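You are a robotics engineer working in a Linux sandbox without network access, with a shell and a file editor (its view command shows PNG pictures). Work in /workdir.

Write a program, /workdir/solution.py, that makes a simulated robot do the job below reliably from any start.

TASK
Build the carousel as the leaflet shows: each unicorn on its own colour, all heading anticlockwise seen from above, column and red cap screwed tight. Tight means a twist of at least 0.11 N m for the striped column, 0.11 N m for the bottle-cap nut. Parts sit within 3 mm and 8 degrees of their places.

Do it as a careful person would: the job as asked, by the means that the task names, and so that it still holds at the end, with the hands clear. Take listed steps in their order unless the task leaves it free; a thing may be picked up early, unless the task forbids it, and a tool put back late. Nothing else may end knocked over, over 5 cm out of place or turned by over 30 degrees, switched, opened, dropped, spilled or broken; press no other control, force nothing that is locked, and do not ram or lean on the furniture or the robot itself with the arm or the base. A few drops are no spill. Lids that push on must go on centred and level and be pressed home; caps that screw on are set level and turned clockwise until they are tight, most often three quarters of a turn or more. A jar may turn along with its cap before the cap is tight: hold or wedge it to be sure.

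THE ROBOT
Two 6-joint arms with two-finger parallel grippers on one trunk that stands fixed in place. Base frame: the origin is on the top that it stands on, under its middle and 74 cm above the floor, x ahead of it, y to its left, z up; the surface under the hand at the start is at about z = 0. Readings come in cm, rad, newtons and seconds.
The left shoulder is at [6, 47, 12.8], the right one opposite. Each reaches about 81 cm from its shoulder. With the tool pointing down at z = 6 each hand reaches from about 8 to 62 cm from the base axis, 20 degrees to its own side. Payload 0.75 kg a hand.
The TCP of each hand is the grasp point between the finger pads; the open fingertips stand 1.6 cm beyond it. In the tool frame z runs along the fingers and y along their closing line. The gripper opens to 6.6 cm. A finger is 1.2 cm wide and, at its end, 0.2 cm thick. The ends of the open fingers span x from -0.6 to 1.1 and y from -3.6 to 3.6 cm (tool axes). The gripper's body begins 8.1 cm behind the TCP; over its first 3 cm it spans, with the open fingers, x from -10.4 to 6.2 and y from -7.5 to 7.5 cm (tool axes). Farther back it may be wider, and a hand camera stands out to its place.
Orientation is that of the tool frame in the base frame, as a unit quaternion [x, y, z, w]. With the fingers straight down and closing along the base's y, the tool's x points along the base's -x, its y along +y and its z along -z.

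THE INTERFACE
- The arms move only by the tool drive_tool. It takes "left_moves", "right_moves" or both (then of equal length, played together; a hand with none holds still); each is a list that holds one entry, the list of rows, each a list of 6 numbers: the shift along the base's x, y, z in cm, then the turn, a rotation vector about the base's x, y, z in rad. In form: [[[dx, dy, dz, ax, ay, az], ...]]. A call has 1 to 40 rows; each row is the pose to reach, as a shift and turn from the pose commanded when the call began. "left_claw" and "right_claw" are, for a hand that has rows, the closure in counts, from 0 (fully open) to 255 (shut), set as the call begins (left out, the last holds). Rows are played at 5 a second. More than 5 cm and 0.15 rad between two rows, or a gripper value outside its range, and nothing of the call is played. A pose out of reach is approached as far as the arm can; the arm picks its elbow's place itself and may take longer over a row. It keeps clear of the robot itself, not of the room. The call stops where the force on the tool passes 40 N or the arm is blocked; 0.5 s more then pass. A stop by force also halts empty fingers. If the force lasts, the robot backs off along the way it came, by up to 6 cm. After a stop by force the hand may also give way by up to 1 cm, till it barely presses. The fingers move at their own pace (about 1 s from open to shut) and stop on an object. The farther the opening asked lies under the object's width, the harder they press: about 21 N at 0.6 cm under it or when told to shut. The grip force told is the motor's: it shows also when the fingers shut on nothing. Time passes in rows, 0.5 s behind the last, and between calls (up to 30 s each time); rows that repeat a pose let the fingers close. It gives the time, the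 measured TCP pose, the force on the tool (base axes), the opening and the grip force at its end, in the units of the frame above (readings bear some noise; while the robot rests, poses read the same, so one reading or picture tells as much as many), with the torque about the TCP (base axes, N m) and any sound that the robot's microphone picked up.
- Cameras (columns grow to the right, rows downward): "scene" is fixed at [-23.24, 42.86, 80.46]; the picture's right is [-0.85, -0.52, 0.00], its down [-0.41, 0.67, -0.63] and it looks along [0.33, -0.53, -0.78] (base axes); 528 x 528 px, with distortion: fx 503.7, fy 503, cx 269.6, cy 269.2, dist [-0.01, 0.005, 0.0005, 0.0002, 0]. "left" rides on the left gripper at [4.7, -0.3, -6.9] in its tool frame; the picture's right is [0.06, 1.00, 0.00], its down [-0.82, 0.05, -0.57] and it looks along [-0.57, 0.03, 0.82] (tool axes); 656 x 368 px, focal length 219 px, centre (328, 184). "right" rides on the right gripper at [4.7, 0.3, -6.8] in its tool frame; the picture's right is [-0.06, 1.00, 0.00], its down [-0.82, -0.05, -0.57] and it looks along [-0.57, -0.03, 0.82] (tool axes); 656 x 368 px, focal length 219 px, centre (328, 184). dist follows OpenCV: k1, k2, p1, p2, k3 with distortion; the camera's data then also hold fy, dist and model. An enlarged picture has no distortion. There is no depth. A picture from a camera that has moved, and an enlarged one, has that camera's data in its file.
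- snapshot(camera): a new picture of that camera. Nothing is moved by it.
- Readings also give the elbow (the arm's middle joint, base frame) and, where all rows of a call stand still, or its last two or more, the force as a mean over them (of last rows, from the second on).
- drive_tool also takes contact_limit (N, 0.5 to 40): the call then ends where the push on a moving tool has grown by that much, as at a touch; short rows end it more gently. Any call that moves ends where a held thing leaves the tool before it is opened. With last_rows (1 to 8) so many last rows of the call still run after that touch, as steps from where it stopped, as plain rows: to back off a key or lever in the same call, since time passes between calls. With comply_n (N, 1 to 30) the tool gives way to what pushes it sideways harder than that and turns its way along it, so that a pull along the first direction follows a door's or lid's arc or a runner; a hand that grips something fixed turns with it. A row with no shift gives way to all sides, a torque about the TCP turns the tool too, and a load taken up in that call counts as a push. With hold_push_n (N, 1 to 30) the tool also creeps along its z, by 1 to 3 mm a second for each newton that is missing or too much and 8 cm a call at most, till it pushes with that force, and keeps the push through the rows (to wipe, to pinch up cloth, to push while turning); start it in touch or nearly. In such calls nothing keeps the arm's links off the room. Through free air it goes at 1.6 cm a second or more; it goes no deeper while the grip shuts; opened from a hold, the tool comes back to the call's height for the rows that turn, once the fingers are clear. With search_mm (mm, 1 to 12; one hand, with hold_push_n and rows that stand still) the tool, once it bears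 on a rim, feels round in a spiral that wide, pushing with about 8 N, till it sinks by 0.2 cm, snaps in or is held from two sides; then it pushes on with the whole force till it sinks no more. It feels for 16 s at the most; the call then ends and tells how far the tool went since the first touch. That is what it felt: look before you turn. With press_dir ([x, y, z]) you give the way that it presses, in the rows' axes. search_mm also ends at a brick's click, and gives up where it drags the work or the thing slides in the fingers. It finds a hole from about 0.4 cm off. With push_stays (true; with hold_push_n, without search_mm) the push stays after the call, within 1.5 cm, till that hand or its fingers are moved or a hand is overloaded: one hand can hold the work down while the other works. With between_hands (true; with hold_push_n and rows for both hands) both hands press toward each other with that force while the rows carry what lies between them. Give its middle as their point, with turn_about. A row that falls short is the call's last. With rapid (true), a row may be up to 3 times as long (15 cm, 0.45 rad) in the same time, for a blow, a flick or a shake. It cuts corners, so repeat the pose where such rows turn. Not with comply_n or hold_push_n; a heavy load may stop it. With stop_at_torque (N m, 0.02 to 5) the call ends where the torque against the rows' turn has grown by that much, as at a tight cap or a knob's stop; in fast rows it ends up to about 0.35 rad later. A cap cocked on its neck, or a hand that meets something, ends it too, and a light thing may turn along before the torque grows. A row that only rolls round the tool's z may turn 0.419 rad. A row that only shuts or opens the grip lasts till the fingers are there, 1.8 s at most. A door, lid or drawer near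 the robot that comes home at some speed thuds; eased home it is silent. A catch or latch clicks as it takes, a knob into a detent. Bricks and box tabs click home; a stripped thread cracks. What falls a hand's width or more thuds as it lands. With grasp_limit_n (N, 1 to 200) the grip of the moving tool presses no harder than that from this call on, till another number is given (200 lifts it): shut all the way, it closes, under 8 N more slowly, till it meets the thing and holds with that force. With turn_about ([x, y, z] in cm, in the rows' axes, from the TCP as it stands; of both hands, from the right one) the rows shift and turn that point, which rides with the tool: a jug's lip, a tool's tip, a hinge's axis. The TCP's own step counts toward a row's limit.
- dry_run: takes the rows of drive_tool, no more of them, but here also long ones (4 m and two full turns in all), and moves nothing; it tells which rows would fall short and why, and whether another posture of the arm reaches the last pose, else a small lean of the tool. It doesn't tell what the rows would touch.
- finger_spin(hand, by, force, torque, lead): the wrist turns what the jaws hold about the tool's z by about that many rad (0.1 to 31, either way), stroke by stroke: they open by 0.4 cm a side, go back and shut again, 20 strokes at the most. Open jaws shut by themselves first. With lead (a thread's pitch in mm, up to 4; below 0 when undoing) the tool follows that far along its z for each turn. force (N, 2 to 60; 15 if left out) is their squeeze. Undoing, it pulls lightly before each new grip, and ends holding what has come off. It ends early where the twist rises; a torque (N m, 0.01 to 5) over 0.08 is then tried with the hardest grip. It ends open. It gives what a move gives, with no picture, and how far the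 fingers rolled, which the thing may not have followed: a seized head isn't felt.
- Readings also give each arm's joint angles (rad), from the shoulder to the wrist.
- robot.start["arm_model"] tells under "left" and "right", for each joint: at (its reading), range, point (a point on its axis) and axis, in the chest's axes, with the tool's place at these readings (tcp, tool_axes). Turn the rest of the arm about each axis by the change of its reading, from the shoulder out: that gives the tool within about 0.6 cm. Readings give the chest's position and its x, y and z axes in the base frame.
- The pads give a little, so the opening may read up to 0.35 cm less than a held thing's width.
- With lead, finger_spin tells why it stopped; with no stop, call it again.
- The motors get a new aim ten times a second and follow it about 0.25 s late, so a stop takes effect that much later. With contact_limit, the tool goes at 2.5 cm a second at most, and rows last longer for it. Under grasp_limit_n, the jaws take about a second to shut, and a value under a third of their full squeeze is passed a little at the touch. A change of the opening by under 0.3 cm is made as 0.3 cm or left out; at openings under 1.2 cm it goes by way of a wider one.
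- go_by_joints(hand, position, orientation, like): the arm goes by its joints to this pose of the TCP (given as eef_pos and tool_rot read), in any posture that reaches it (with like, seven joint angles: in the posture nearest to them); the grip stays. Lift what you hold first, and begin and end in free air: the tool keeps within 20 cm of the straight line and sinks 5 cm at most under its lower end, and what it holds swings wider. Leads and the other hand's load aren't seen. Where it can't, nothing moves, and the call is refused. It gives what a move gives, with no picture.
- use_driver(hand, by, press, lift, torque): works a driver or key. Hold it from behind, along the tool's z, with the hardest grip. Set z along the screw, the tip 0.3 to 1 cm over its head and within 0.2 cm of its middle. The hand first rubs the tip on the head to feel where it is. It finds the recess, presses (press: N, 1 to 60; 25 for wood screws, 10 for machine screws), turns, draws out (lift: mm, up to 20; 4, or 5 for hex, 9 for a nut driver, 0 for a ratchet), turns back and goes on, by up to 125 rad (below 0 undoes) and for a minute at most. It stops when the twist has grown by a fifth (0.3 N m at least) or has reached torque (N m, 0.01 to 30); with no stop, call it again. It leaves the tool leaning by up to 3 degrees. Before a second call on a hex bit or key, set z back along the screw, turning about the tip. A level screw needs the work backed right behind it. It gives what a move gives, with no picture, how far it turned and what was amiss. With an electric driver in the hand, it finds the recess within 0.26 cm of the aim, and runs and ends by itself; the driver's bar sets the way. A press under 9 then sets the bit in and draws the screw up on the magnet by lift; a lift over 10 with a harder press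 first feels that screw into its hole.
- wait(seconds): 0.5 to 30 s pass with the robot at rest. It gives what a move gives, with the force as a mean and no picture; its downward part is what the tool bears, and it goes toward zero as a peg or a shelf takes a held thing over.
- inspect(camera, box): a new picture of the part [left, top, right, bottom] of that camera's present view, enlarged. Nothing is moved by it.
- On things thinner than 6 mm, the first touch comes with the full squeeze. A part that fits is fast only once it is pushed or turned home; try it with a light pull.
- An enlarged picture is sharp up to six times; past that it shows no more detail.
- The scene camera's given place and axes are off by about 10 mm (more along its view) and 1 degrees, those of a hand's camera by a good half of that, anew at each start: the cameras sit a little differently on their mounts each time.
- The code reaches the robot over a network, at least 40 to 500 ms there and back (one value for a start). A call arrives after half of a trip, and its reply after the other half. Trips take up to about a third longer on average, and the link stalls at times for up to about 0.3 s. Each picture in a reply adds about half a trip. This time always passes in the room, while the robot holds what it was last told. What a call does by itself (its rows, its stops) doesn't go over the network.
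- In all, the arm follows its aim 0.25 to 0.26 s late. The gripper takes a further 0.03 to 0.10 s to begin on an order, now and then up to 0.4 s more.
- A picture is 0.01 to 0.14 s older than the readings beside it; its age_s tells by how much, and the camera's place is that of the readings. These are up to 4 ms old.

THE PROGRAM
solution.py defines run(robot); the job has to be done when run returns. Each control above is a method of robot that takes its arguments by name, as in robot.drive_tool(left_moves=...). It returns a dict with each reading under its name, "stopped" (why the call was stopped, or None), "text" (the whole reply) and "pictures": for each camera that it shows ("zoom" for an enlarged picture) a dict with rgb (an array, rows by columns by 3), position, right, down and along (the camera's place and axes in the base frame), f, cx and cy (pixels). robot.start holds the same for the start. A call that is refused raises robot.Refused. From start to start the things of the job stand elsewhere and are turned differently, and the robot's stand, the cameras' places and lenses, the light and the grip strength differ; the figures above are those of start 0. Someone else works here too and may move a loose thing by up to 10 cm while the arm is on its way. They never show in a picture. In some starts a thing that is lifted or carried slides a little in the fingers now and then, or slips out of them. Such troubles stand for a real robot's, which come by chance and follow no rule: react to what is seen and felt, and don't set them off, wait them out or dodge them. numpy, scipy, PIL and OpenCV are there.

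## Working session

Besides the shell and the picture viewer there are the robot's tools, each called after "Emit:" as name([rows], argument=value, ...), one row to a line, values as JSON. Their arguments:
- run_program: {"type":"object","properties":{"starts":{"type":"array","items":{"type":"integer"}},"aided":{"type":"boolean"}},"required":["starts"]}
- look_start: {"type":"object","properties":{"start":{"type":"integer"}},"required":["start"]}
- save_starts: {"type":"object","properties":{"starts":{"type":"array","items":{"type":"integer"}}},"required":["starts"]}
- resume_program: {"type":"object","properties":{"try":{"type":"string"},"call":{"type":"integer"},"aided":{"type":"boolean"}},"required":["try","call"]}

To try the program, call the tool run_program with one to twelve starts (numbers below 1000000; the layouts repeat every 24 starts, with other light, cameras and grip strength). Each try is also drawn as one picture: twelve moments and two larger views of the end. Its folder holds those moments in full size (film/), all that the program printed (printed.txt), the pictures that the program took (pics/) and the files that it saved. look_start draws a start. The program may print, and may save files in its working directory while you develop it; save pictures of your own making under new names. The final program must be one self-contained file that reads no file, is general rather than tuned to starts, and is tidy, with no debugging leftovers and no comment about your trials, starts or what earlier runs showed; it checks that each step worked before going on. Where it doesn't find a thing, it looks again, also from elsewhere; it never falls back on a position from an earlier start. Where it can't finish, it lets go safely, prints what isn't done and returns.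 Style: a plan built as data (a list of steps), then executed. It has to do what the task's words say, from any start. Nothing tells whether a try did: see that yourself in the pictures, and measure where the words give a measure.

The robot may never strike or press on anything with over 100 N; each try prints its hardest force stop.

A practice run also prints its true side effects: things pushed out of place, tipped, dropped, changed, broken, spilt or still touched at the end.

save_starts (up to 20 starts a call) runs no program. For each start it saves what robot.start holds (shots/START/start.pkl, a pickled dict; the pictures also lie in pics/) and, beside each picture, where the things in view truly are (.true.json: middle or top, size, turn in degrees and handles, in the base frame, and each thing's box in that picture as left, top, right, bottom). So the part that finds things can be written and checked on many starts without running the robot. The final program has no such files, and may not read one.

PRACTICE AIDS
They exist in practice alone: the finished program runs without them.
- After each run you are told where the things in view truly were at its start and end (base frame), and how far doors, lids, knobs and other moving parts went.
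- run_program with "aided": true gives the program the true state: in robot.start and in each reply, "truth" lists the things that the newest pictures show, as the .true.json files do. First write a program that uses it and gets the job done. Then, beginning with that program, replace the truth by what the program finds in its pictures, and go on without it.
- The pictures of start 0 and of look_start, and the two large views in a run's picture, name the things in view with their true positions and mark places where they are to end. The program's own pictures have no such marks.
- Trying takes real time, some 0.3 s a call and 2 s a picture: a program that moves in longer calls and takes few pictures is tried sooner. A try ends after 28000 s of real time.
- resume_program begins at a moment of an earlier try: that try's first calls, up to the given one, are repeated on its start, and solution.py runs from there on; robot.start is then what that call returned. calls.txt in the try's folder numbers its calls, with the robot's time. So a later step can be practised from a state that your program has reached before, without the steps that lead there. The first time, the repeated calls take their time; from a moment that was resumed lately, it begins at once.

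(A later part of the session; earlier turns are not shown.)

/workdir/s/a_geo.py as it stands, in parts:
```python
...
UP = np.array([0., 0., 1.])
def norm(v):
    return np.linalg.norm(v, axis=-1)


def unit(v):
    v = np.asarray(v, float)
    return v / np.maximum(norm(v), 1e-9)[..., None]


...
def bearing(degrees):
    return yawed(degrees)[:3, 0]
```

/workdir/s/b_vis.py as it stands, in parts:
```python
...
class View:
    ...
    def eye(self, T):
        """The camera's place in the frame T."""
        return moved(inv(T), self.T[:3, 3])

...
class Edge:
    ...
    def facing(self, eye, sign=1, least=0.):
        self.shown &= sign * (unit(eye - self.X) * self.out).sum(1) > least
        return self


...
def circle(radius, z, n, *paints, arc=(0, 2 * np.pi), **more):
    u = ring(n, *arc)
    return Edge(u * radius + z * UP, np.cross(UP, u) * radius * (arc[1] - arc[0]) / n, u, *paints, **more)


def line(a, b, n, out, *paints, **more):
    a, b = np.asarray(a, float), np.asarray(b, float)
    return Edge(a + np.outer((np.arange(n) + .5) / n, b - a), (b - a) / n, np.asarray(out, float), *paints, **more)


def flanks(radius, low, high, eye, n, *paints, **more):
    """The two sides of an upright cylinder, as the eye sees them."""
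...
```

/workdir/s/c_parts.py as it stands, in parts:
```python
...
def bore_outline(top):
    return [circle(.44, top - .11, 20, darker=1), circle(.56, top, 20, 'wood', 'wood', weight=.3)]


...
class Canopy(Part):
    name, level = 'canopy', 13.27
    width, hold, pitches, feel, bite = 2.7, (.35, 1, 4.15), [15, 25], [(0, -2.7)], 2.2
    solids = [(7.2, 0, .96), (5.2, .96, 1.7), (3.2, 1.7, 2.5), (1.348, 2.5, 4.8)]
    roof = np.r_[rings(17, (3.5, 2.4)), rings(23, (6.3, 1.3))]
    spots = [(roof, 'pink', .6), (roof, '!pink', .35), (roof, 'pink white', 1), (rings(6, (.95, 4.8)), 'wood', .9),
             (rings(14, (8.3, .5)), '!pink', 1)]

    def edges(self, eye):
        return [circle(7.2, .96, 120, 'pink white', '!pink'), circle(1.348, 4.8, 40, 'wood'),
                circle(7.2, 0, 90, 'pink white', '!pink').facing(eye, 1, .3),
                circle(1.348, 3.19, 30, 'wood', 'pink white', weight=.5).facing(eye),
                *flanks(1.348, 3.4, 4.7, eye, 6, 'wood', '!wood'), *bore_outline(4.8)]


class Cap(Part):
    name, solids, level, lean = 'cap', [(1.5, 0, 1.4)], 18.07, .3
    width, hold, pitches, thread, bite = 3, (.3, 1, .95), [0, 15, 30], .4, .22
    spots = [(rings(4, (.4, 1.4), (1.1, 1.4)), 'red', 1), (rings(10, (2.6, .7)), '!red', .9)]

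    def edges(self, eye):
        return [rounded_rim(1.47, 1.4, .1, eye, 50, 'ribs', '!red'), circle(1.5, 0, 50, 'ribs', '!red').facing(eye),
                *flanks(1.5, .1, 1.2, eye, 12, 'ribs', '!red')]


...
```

View /workdir/w/a.png

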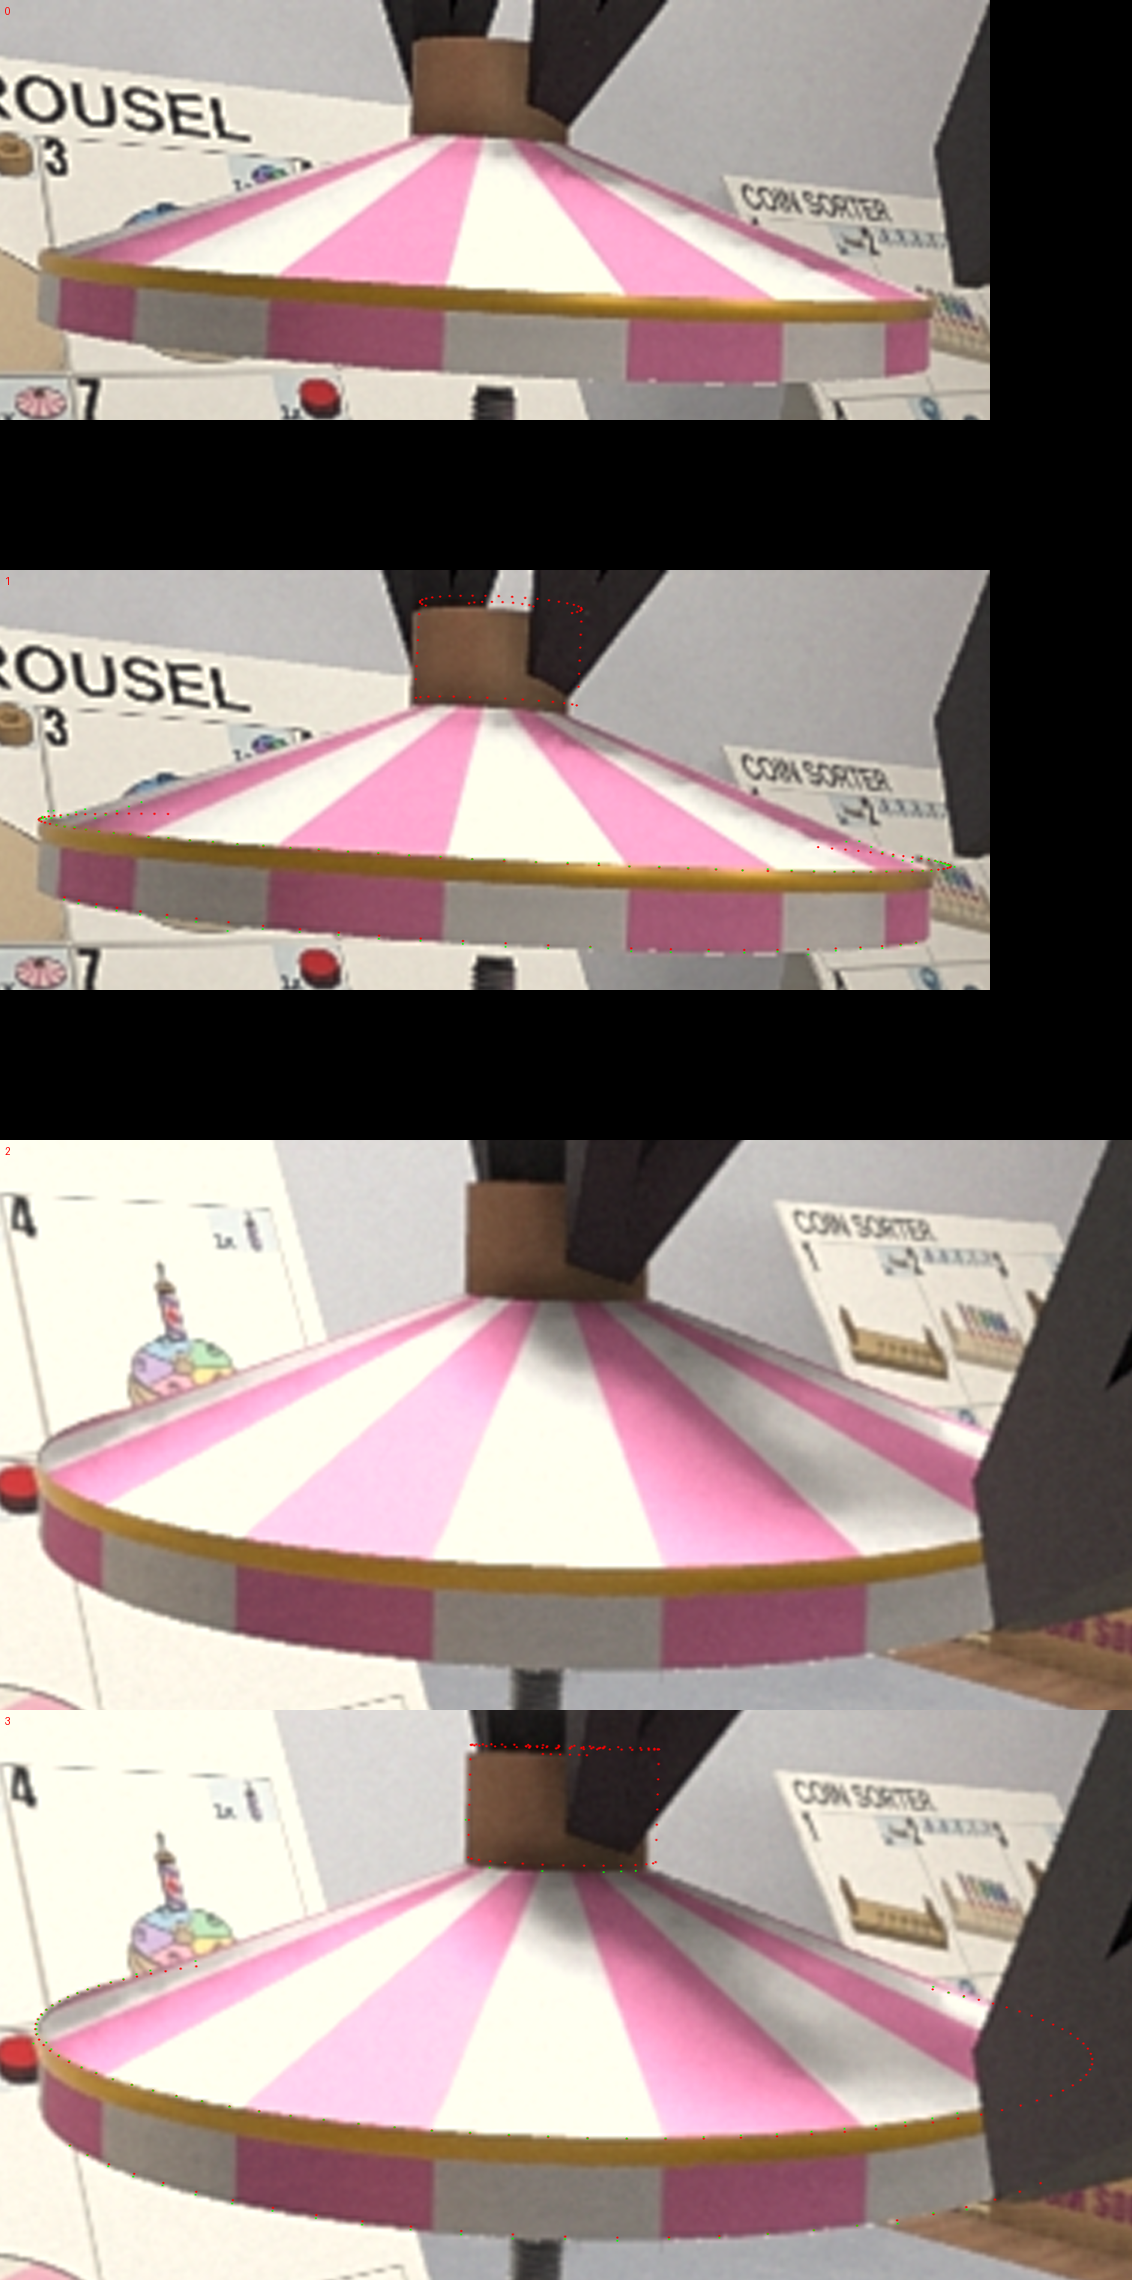

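```bash
cd /workdir/s; python3 - <<'EOF'
s=open('c_parts.py').read()
a=s.index("        return [circle(7.2, .96, 120"); b=s.index("class Cap(")
s=s[:a]+'''        apex, slope = 3.7 * UP, .381
        rim, distance = circle(7.2, .96, 120, 'pink white', '!pink'), max(norm(eye[:2]), 1e-6)
        rim.shown &= slope * rim.out @ eye + eye[2] > apex[2]
        edges = [rim, circle(7.2, 0, 90, 'pink white', '!pink').facing(eye, 1, .3), *flanks(7.2, .05, .7, eye, 14, 'pink white', '!pink'),
                 circle(1.348, 4.8, 40, 'wood'), circle(1.348, 3.19, 30, 'wood', 'pink white', weight=.5).facing(eye),
                 *flanks(1.348, 3.4, 4.7, eye, 6, 'wood', '!wood'), *bore_outline(4.8)]
        cosine = (apex[2] - eye[2]) / slope / distance
        for sign in (-1, 1) if abs(cosine) < .9 else ():
            u = bearing(np.degrees(np.arctan2(eye[1], eye[0]) + sign * np.arccos(cosine)))
            edges.append(line(apex + 1.6 * (u - slope * UP), apex + 7 * (u - slope * UP), 24, unit(slope * u + UP), 'pink white', '!pink'))
        return edges


'''+s[b:]
s=s.replace("solids = [(7.2, 0, .96), (5.2, .96, 1.7), (3.2, 1.7, 2.5), (1.348, 2.5, 4.8)]","solids = [(7.2, 0, .96), (5.2, .96, 1.7), (3.2, 1.7, 2.5), (1.348, 2.5, 4.8)]")
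open('c_parts.py','w').write(s)
EOF
cd ../w; python3 ev.py '043_*' canopy | cut -c1-150; for k in 43 35 30; do grep -E 'measure|line_up|insert|take ' ../runs/043_start$k/log.txt | awk '/take/{if(n>2)printf "%s",buf; buf="";n=0} {buf=buf $0 "\n"} /line_up/{n++}' | cut -c1-170; done
```

```text
27 82 true [-0.2, 0.0] prior err depth -0.14 side 0.02 | err depth -0.16 side -0.04 z 0.12 sh 0.81 spread [0.06, 0.03, 0.01] eye 4.3 21.5
30 97 true [0.1, 0.4] prior err depth 0.18 side -0.28 | err depth -0.05 side -0.04 z -0.09 sh 0.76 spread [0.02, 0.1, 0.01] eye 4.2 21.3
30 98 true [0.1, 0.0] prior err depth -0.02 side -0.05 | err depth -0.12 side -0.11 z -0.10 sh 0.78 spread [0.02, 0.09, 0.01] eye 4.3 21.4
35 85 true [0.2, 0.1] prior err depth -0.10 side -0.19 | err depth -0.01 side -0.08 z -0.00 sh 0.77 spread [0.05, 0.06, 0.02] eye 6.1 25.0
37 83 true [0.4, -0.1] prior err depth -0.38 side -0.22 | err depth -0.10 side -0.07 z 0.32 sh 0.70 spread [0.07, 0.07, 0.01] eye 4.8 20.7
37 84 true [0.4, -0.4] prior err depth -0.45 side -0.11 | err depth -0.31 side -0.05 z 0.42 sh 0.71 spread [0.08, 0.09, 0.01] eye 4.2 20.9
37 85 true [0.4, -0.2] prior err depth -0.47 side -0.11 | err depth -0.43 side -0.16 z 0.24 sh 0.65 spread [0.09, 0.08, 0.03] eye 4.3 20.7
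37 86 true [0.4, -0.3] prior err depth -0.42 side -0.10 | err depth -0.16 side -0.04 z 0.38 sh 0.73 spread [0.08, 0.09, 0.01] eye 4.4 20.9
37 87 true [0.3, -0.5] prior err depth -0.38 side -0.10 | err depth -0.18 side -0.05 z 0.31 sh 0.78 spread [0.07, 0.08, 0.01] eye 4.1 20.9
37 88 true [0.4, -0.2] prior err depth -0.40 side -0.18 | err depth -0.09 side -0.08 z 0.41 sh 0.78 spread [0.06, 0.07, 0.01] eye 4.7 20.8
37 89 true [0.2, -0.5] prior err depth -0.45 side 0.23 | err depth -0.43 side 0.27 z 0.56 sh 0.22 spread [0.14, 0.19, 0.02] eye 4.2 20.8
37 90 true [0.2, 0.1] prior err depth -0.16 side -0.10 | err depth 0.05 side -0.05 z 0.29 sh 0.80 spread [0.05, 0.06, 0.01] eye 4.8 20.7
41 95 true [0.5, 0.3] prior err depth -0.10 side -0.45 | err depth 0.01 side -0.15 z -0.11 sh 0.74 spread [0.07, 0.06, 0.02] eye 6.0 25.0
41 96 true [0.0, 0.2] prior err depth 0.13 side -0.15 | err depth 0.15 side -0.14 z -0.06 sh 0.69 spread [0.07, 0.06, 0.02] eye 6.2 24.9
43 102 true [-0.1, 0.3] prior err depth 0.17 side -0.09 | err depth 0.02 side -0.06 z 0.06 sh 0.65 spread [0.03, 0.06, 0.01] eye 3.8 21.2
44 85 true [0.1, 0.2] prior err depth 0.15 side -0.37 | err depth 0.06 side -0.33 z -0.03 sh 0.78 spread [0.03, 0.13, 0.02] eye 5.3 25.1
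46 88 true [0.4, 0.1] prior err depth -0.15 side -0.32 | err depth -0.10 side -0.03 z 0.03 sh 0.77 spread [0.06, 0.12, 0.02] eye 1.2 26.1
46 89 true [0.4, -0.5] prior err depth -0.56 side -0.15 | err depth -0.47 side -0.10 z -0.01 sh 0.82 spread [0.06, 0.1, 0.02] eye 1.1 26.1
46 90 true [0.7, -0.6] prior err depth -0.93 side -0.03 | err depth -0.71 side -0.06 z -0.01 sh 0.51 spread [0.12, 0.2, 0.03] eye 1.6 26.1
46 91 true [0.8, -0.9] prior err depth -1.30 side -0.04 | err depth -1.02 side -0.06 z 0.03 sh 0.74 spread [0.07, 0.13, 0.02] eye 1.8 26.0
46 92 true [1.0, -1.2] prior err depth -1.42 side -0.02 | err depth -1.22 side 0.16 z 0.04 sh 0.45 spread [0.08, 0.16, 0.03] eye 1.0 26.2
46 93 true [1.0, -1.0] prior err depth -1.43 side 0.00 | err depth -1.08 side -0.07 z -0.00 sh 0.74 spread [0.1, 0.18, 0.03] eye 1.8 26.1
46 94 true [0.9, -1.2] prior err depth -1.48 side 0.04 | err depth -1.37 side 0.18 z 0.00 sh 0.43 spread [0.07, 0.12, 0.03] eye 0.9 26.1
46 95 true [0.9, -1.1] prior err depth -1.51 side 0.10 | err depth -1.26 side -0.04 z -0.02 sh 0.48 spread [0.08, 0.14, 0.02] eye 1.7 26.0
547 c239 take left blue unicorn grip [-1.53, 0.0, 4.55] [0.45, -0.0, -0.89] F [-0.9, 4.7, 0.5] M [-0.33, 0.03, -0.02] open 0.18
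565 c246 measure 1x[#56,57 sh 0.61 sup 170 d [0.04, -0.0, -0.02] [-0.0, 0.1, -0.0]] off [0.44, -0.03, 2.19] [-0.4, -0.4, 0.2]
575 c252 measure 3x[#58,59 sh 0.60 sup 171 d [-0.5, -0.0, -0.18] [0.0, -7.4, -0.0]] off [-0.09, -0.03, 1.73] [-0.0, -0.3, 0.1]
588 c257 line_up 
595 c261 measure 1x[#60,61 sh 0.62 sup 174 d [0.03, -0.0, -0.02] [-0.1, 0.3, 0.0]] off [0.04, -0.03, 2.73] [-0.4, 0.1, 0.3]
608 c268 measure 1x[#62,63 sh 0.64 sup 182 d [-0.01, -0.01, -0.0] [0.0, -0.1, 0.0]] off [0.09, -0.19, 1.76] [-0.3, -0.2, 0.3]
611 c269 line_up 
618 c273 measure 7x[#64,65 sh 0.56 sup 162 d [-0.48, -0.0, -0.19] [0.0, -7.1, 0.0]] off [0.01, -0.06, 2.24] [0.0, -0.1, -0.1]
624 c275 line_up 
631 c279 measure 7x[#66,67 sh 0.58 sup 165 d [-0.49, -0.0, -0.21] [0.0, -7.2, -0.1]] off [0.03, -0.07, 2.07] [0.0, -0.3, 0.2]
636 c281 line_up 
642 c282 insert [0.05, -0.08, 0.54] [-0.4, -0.0, 0.2] F [5.2, -13.9, 4.1] M [0.38, 0.0, -0.13] open 0.18
687 c299 take left green unicorn grip [-1.6, -0.0, 4.46] [0.45, 0.0, -0.89] F [-1.1, 1.2, 0.7] M [0.09, -0.06, -0.03] open 0.18
708 c306 measure 1x[#71,72 sh 0.69 sup 201 d [0.01, -0.01, -0.02] [0.0, -0.1, 0.0]] off [0.36, 0.34, 1.58] [1.0, -0.5, 0.6]
711 c309 measure 1x[#73,74 sh 0.65 sup 195 d [0.0, -0.0, 0.01] [-0.0, 0.3, 0.0]] off [0.06, -0.02, 1.77] [-0.0, 0.3, 0.2]
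714 c310 line_up 
721 c314 measure 1x[#75,76 sh 0.67 sup 194 d [-0.01, -0.01, 0.01] [0.0, -0.1, 0.0]] off [0.14, -0.14, 2.87] [-0.3, -0.4, -0.4]
726 c318 measure 1x[#77,78 sh 0.66 sup 198 d [0.01, -0.01, -0.01] [0.0, 0.1, 0.1]] off [-0.03, 0.05, 1.94] [0.1, 0.2, 0.0]
739 c323 line_up 
746 c327 measure 1x[#79,80 sh 0.66 sup 194 d [0.01, -0.01, -0.0] [0.1, 0.1, 0.1]] off [-0.17, 0.16, 1.92] [0.5, 0.2, -0.0]
748 c328 line_up 
755 c332 measure 1x[#81,82 sh 0.64 sup 186 d [-0.02, -0.01, 0.02] [0.0, -0.3, 0.0]] off [0.1, -0.16, 2.66] [-0.3, -0.3, 0.0]
768 c339 measure 1x[#83,84 sh 0.66 sup 195 d [0.0, -0.01, -0.01] [0.0, 0.1, 0.1]] off [0.04, 0.04, 2.19] [-0.2, 0.2, -0.1]
770 c340 line_up 
775 c341 insert [0.01, -0.04, 0.39] [-0.2, -0.1, 0.2] F [5.8, -14.1, 3.8] M [0.32, 0.0, -0.17] open 0.18
787 c316 take left blue unicorn grip [2.37, -0.0, 4.47] [-0.46, -0.0, -0.89] F [-1.4, -5.1, 2.1] M [0.37, -0.03, -0.05] open 0.2
807 c323 measure 1x[#72,73 sh 0.70 sup 273 d [0.06, -0.01, 0.04] [0.0, 1.0, -0.2]] off [-0.01, -0.26, 2.24] [-0.8, 0.7, -0.5]
812 c325 line_up 
819 c329 measure 1x[#74,75 sh 0.68 sup 261 d [0.01, -0.01, 0.02] [0.0, 0.0, -0.2]] off [0.02, -0.08, 2.64] [-0.4, -0.2, -0.7]
822 c332 measure 1x[#76,77 sh 0.69 sup 270 d [-0.01, -0.01, -0.01] [0.0, 0.0, -0.2]] off [-0.03, -0.09, 2.01] [-0.3, -0.1, -0.2]
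825 c333 line_up 
833 c337 measure 1x[#78,79 sh 0.69 sup 264 d [-0.0, -0.02, -0.01] [0.1, 0.0, -0.2]] off [-0.02, 0.02, 2.41] [-0.2, 0.1, -0.1]
844 c341 line_up 
849 c342 insert [0.01, -0.11, 0.6] [-0.3, -0.1, -0.1] F [-0.9, 32.1, -5.0] M [-0.32, 0.12, -0.24] open 0.2
740 c337 take left pink unicorn grip [-1.46, 0.0, 4.53] [0.45, -0.0, -0.89] F [0.0, -3.6, 0.2] M [0.19, -0.03, 0.01] open 0.19
763 c344 measure 1x[#79,80 sh 0.67 sup 174 d [-0.02, -0.01, 0.06] [-0.1, -0.0, 0.1]] off [0.17, 0.18, 2.18] [0.0, -0.1, -0.3]
770 c347 line_up 
776 c351 measure 1x[#81,82 sh 0.71 sup 182 d [0.01, -0.01, -0.01] [-0.0, 0.1, 0.1]] off [-0.12, 0.01, 2.42] [-0.1, 0.2, -0.6]
781 c355 measure 1x[#83,84 sh 0.72 sup 191 d [-0.01, -0.01, -0.0] [-0.1, -0.0, 0.1]] off [0.07, 0.0, 1.77] [-0.0, -0.0, -0.2]
785 c357 line_up 
792 c361 measure 1x[#85,86 sh 0.70 sup 182 d [0.01, -0.01, -0.0] [-0.1, 0.1, 0.0]] off [-0.08, 0.02, 2.31] [0.1, 0.3, -0.5]
797 c363 line_up 
802 c364 insert [0.02, -0.04, 0.57] [-0.3, -0.1, 0.3] F [5.5, -9.9, 2.7] M [0.27, 0.15, -0.14] open 0.19
```

```bash
cd /workdir/s; wc -l *.py; cat mk.sh res.sh; cat a_geo.py b_vis.py
```

```text
    96 a_geo.py
   241 b_vis.py
   319 c_parts.py
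   342 d_arm.py
   178 dev.py
   252 e_cell.py
   420 f_job.py
    43 g_plan.py
     1 res.py
  1892 total
#!/bin/sh
cd /workdir/s; cat [a-z]_*.py "$@" > ../solution.py; python3 -m py_compile ../solution.py
#!/bin/sh
# res.sh RUN CALL exp.py
cd /workdir/s; python3 - "$1" "$2" <<'PY'
import pickle,sys,base64
D=pickle.load(open(f'/workdir/runs/{sys.argv[1]}/shots.pkl','rb')); n=int(sys.argv[2])
open('res.py','w').write('RES = %r\n'%base64.b64encode(pickle.dumps((D['start'],D['states'][n],n))))
PY
./mk.sh dev.py res.py $3
"""Builds the unicorn carousel: spacer, deck, column, five unicorns, canopy and cap. Lengths are in cm."""
import copy
from contextlib import suppress
from functools import cache

import cv2
import numpy as np
from numpy.linalg import inv
from scipy.optimize import least_squares
from scipy.spatial.transform import Rotation


class Trouble(Exception):
    """A step did not go as it should."""


# ---------------------------------------------------------------- geometry

UP = np.array([0., 0., 1.])


def norm(v):
    return np.linalg.norm(v, axis=-1)


def unit(v):
    v = np.asarray(v, float)
    return v / np.maximum(norm(v), 1e-9)[..., None]


def ramp(x, a, b):
    return np.clip((x - a) / (b - a), 0, 1)


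def wrap(angle):
    return (angle + np.pi) % (2 * np.pi) - np.pi


def pose(place=(0, 0, 0), turn=(0, 0, 0)):
    """A 4 x 4 pose from a place and a rotation vector or matrix."""
    T, turn = np.eye(4), np.array(turn, float)
    T[:3, :3] = turn if turn.ndim == 2 else cv2.Rodrigues(turn)[0]
    T[:3, 3] = place
    return T


def moved(T, X):
    return np.asarray(X, float) @ T[:3, :3].T + T[:3, 3]


def rotvec(T):
    return Rotation.from_matrix(T[:3, :3]).as_rotvec()


def gap_to(A, B):
    """The shift and the turn that lead from pose A to pose B."""
    return np.r_[B[:3, 3] - A[:3, 3], rotvec(B @ inv(A))]


def shifted(T, by):
    return pose(by) @ T


def raised(T, height):
    return shifted(T, height * UP)


def between(A, B, share):
    gap = gap_to(A, B) * share
    return pose(A[:3, 3] + gap[:3], pose(turn=gap[3:])[:3, :3] @ A[:3, :3])


def yawed(degrees, place=(0, 0, 0)):
    return pose(place, np.radians(degrees) * UP)


def yaw_of(T):
    return np.degrees(np.arctan2(T[1, 0] - T[0, 1], T[0, 0] + T[1, 1]))


def tilt_of(T):
    return np.degrees(np.arccos(np.clip(T[2, 2], -1, 1)))


def hand_pose(place, yaw, pitch=0):
    """Fingers down, the camera looking toward yaw, and the fingertips swung that way by pitch (degrees)."""
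    return yawed(yaw, place) @ pose(turn=(0, np.radians(180 - pitch), 0))


def ring(n, start=0, end=2 * np.pi):
    a = start + (end - start) * (np.arange(n) + .5) / n
    return np.c_[np.cos(a), np.sin(a), 0 * a]


def bearing(degrees):
    return yawed(degrees)[:3, 0]


# ---------------------------------------------------------------- pictures

# Middle and half width of the hue (degrees), least and most saturation there, and its fall for each degree more.
PAINTS = {'wood': (39, 15, .26, .56, .014), 'yellow': (54, 12, .47, 1, .014), 'gold': (36, 3, .7, 1, 0),
          'green': (132, 22, .24, 1, 0), 'blue': (202, 14, .26, 1, 0), 'purple': (285, 23, .21, 1, 0),
          'pink': (337, 17, .2, .56, 0), 'red': (3, 9, .56, 1, 0), 'ribs': (2, 12, .25, 1, 0)}


def likeness(rgb, paints):
    """How well colours fit any of the named paints, from 0 to 1. A leading '!' asks for none of them."""
    if paints == 'any':
        return np.ones(rgb.shape[:-1], np.float32)
    hsv = cv2.cvtColor(np.ascontiguousarray(rgb, np.float32).reshape(-1, 1, 3), cv2.COLOR_RGB2HSV)
    h, s, v = np.moveaxis(hsv.reshape(rgb.shape), -1, 0)
    best = np.zeros_like(h)
    for name in paints.lstrip('!').split():
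        if name == 'grey':
            match = ramp(s, .32, .18)
        elif name == 'white':
            match = ramp(s, .32, .18) * ramp(v, 50, 80)
        elif name == 'lit':
            match = ramp(v, 55, 75)
        elif name == 'black':
            match = ramp(v, 135, 95) * ramp(s * v, 45, 25)
        else:
            hue, half, least, most, fall = PAINTS[name]
            off = (h - hue + 180) % 360 - 180
            match = (ramp(np.abs(off), half + 5, half) * ramp(v, 12, 28)
                     * ramp(s + fall * off, least - .08, least + .02) * ramp(s + fall * off, most + .1, most))
        best = np.maximum(best, match)
    return 1 - best if paints[0] == '!' else best


class View:
    """A picture, its camera's pose, and a mask of what is covered in it."""

    def __init__(self, picture):
        self.image = picture['rgb'].astype(np.float32)
        self.focal, self.centre = picture['f'], np.array([picture['cx'], picture['cy']]) - .5
        axes = Rotation.from_matrix(np.c_[picture['right'], picture['down'], picture['along']])
        self.T = pose(picture['position'], axes.as_matrix())
        self.covered = np.zeros(self.image.shape[:2], np.uint8)
        self.maps = {}

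    def moved(self, T):
        other = copy.copy(self)
        other.T, other.covered = T @ self.T, self.covered.copy()
        return other

    def halved(self):
        if 'half' not in self.maps:
            self.maps['half'] = cv2.pyrDown(self.image), {}
        other = copy.copy(self)
        (other.image, other.maps), other.covered = self.maps['half'], self.covered[::2, ::2]
        other.focal, other.centre = self.focal / 2, self.centre / 2
        return other

    def eye(self, T):
        """The camera's place in the frame T."""
        return moved(inv(T), self.T[:3, 3])

    def project(self, X):
        d = moved(inv(self.T), X)
        return self.centre + self.focal * d[..., :2] / np.maximum(d[..., 2:], .02)

    def cover(self, points):
        """Masks the convex body that these points span."""
        points = points[moved(inv(self.T), points)[:, 2] > .3]
        if len(points) > 2:
            hull = cv2.convexHull(np.round(self.project(points)).clip(-30000, 30000).astype(np.int32))
            cv2.fillConvexPoly(self.covered, hull, 1)
            cv2.polylines(self.covered, [hull], True, 1, 5)

    def pixels(self, uv):
        height, width = self.covered.shape
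        return (uv[..., 1] + .5).clip(0, height - 1).astype(int), (uv[..., 0] + .5).clip(0, width - 1).astype(int)

    def sees(self, uv, margin=2):
        inside = (uv > margin) & (uv < np.array(self.covered.shape[::-1]) - 1 - margin)
        return inside[..., 0] & inside[..., 1] & (self.covered[self.pixels(uv)] == 0)

    def sample(self, uv):
        return cv2.remap(self.image, uv.astype(np.float32), None, cv2.INTER_CUBIC,
                         borderMode=cv2.BORDER_REPLICATE).clip(0, 255)

    def paint(self, paints, spread=0):
        """The likeness of each pixel to these paints, at its best within so many pixels."""
        if (paints, spread) not in self.maps:
            if spread:
                found = cv2.dilate(cv2.blur(self.paint(paints), (2, 2)), np.ones((2 * spread + 1,) * 2, np.uint8))
            elif paints[0] == '!':
                found = 1 - self.paint(paints[1:])
            elif paints == 'hole':
                value = cv2.GaussianBlur(self.image.max(2), (0, 0), .6)
                around = cv2.morphologyEx(value, cv2.MORPH_CLOSE, np.ones((int(self.focal / 9) | 1,) * 2, np.uint8))
                found = ramp(value / (around + 1), .8, .5)
            else:
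                found = likeness(self.image, paints)
            self.maps[paints, spread] = found
        return self.maps[paints, spread]


class Edge:
    """Points of an outline, the step from each to the next, the way out of it, and the paints on its two sides."""

    def __init__(self, X, along, out, inside='any', outside='any', shown=True, weight=1., darker=0):
        self.X, self.along, self.out = X, np.broadcast_to(along, X.shape), np.broadcast_to(out, X.shape)
        self.kind = inside, outside, weight, darker
        self.shown = np.ones(len(X), bool) & shown

    def moved(self, T):
        return Edge(moved(T, self.X), self.along @ T[:3, :3].T, self.out @ T[:3, :3].T, *self.kind[:2], self.shown, *self.kind[2:])

    def facing(self, eye, sign=1, least=0.):
        self.shown &= sign * (unit(eye - self.X) * self.out).sum(1) > least
        return self


def merged(edges):
    """The shown points of these edges, as one edge of each kind."""
    return [Edge(*(np.concatenate([getattr(edge, name)[edge.shown] for edge in edges if edge.kind == kind])
                   for name in ('X', 'along', 'out')), *kind[:2], True, *kind[2:])
            for kind in dict.fromkeys(edge.kind for edge in edges)]


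def circle(radius, z, n, *paints, arc=(0, 2 * np.pi), **more):
    u = ring(n, *arc)
    return Edge(u * radius + z * UP, np.cross(UP, u) * radius * (arc[1] - arc[0]) / n, u, *paints, **more)


def line(a, b, n, out, *paints, **more):
    a, b = np.asarray(a, float), np.asarray(b, float)
    return Edge(a + np.outer((np.arange(n) + .5) / n, b - a), (b - a) / n, np.asarray(out, float), *paints, **more)


def flanks(radius, low, high, eye, n, *paints, **more):
    """The two sides of an upright cylinder, as the eye sees them."""
    distance = max(norm(eye[:2]), 1e-6)
    spread = np.arccos(min(radius / distance, 1))
    ways = [bearing(np.degrees(np.arctan2(eye[1], eye[0]) + sign * spread)) for sign in (-1, 1)]
    return [line(u * radius + low * UP, u * radius + high * UP, n, u, *paints, shown=distance > 1.3 * radius, **more)
            for u in ways]


def rounded_rim(radius, z, rounding, eye, n, *paints, **more):
    """The upper rim of a cylinder with a rounded edge, where it is a silhouette."""
    u = ring(n)
    core = u * (radius - rounding) + (z - rounding) * UP
    outward, upward = ((eye - core) * u).sum(1), eye[2] - core[:, 2]
    slope = np.arctan2(upward, outward) - np.arccos(np.minimum(rounding / np.hypot(outward, upward), 1))
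    normal = u * np.cos(slope)[:, None] + np.outer(np.sin(slope), UP)
    return Edge(core + rounding * normal, np.cross(UP, u) * radius * 2 * np.pi / n, normal, *paints,
                shown=(slope > 0) & (slope < np.pi / 2), **more)


def find_edges(view, edges, T, reach):
    """Seeks the picture's edge across each outline point, up to reach pixels away.

    Gives the points, their finds, normals and weights, and the weight of all that was sought."""
    across = np.arange(-int(reach) - 4, int(reach) + 4.1, .5)
    found, sought = [(np.zeros((0, 3)), np.zeros((0, 2)), np.zeros((0, 2)), np.zeros(0))], 0.
    for edge in merged(edges):
        inside, outside, weight, darker = edge.kind
        uv = view.project(moved(T, edge.X))
        use = view.sees(uv, 3)
        if not use.any():
            continue
        X, uv = edge.X[use], uv[use]
        tangent = view.project(moved(T, X + .1 * edge.along[use])) - uv
        weight, tangent = weight * np.minimum(norm(tangent) / .3, 1), unit(tangent)
        normal = tangent[:, ::-1] * [1, -1]
        normal[((view.project(moved(T, X + .01 * edge.out[use])) - uv) * normal).sum(1) < 0] *= -1
        spots = uv[:, None] + across[:, None] * normal[:, None]
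        profile = sum(view.sample(spots + k * tangent[:, None]) for k in (-1, 0, 1)) / 3
        change = np.roll(profile, -2, 1) - np.roll(profile, 2, 1)
        light = change.mean(2)
        strength = np.sqrt(light ** 2 + 2 * ((change - light[..., None]) ** 2).sum(2))
        score = np.sqrt(ramp(strength / (profile.mean(2) + 30), .03, .25))
        score *= np.roll(likeness(profile, inside), 4, 1) * np.roll(likeness(profile, outside), -4, 1)
        score *= (strength >= np.roll(strength, 1, 1)) & (strength >= np.roll(strength, -1, 1))
        score *= (darker * light >= 0) & (np.abs(across) <= reach) & view.sees(spots)
        row, best = np.arange(len(X)), np.argmax(score * np.exp(-.7 * (across / reach) ** 2), 1).clip(1, len(across) - 2)
        before, peak, after = (strength[row, best + k] for k in (-1, 0, 1))
        offset = across[best] + np.clip(.25 * (before - after) / np.minimum(before - 2 * peak + after, -1e-3), -.25, .25)
        good = score[row, best] > .2
        sought += weight.sum()
        found.append((X[good], (uv + offset[:, None] * normal)[good], normal[good], (weight * score[row, best])[good]))
    return [np.concatenate(column) for column in zip(*found)], sought


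class Fit:
    """The pose within reach of a guess that puts an outline on the pictures' edges.

    slack is the spread of the guess along and about its own axes (cm, rad). share tells how much of the visible
    outline lies on edges, and support how much outline that is."""

    def __init__(self, views, outline, guess, slack, reach=.6):
        prior = np.diag(1 / np.r_[np.broadcast_to(slack[0], 3), np.broadcast_to(slack[1], 3)] ** 2)
        T, rounds_left = guess, 2
        while rounds_left:
            finds, widest = [], 0
            for view in views:
                edges = outline(view.eye(T))
                pixels = reach * view.focal / np.median(norm(np.concatenate([edge.X for edge in edges]) - view.eye(T)))
                widest = max(widest, pixels)
                while pixels > 9:
                    view, pixels = view.halved(), pixels / 2
                finds.append((view, max(pixels, 2.5), *find_edges(view, edges, T, max(pixels, 2.5))))
            for turn in range(4):
                off = inv(guess) @ T
                H, b, self.support = prior.copy(), -prior @ np.r_[off[:3, 3], rotvec(off)], 0.
                for view, pixels, (X, uv, normal, weight), _ in finds:
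                    seen, scale = inv(view.T) @ T, max(.5, pixels / (1 + 1.3 * turn))
                    d = moved(seen, X)
                    miss = ((uv - view.project(moved(T, X))) * normal).sum(1)
                    G = np.c_[normal, -(normal * d[:, :2]).sum(1) / d[:, 2]] * (view.focal / d[:, 2:]) @ seen[:3, :3]
                    J = np.c_[G, np.cross(X, G)]
                    w = weight / (1 + (miss / scale) ** 2) ** 2 / (2 * scale) ** 2
                    H += J.T @ (J * w[:, None])
                    b += J.T @ (w * miss)
                    self.support += weight[np.abs(miss) < 1.2].sum()
                step = np.linalg.solve(H, b)
                T = T @ pose(step[:3], step[3:])
            rounds_left -= widest < 4
            reach *= .6
        self.T, self.spread = T, np.sqrt(np.diag(np.linalg.inv(H)))
        self.sought = sum(find[3] for find in finds)
        self.share = self.support / max(self.sought, 1)
        self.merit = self.support * self.share


def best_fit(views, outline, guesses, slack, reach, enough):
    """The fit from the first guess that is good enough, or else the best. A later guess has to be clearly better."""
    fits = []
    for guess in guesses:
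        fits.append(Fit(views, outline, guess, slack, reach))
        if fits[-1].share > enough:
            break
    return max(fits, key=lambda fit: fit.merit * (1.15 if fit is fits[0] else 1))
```

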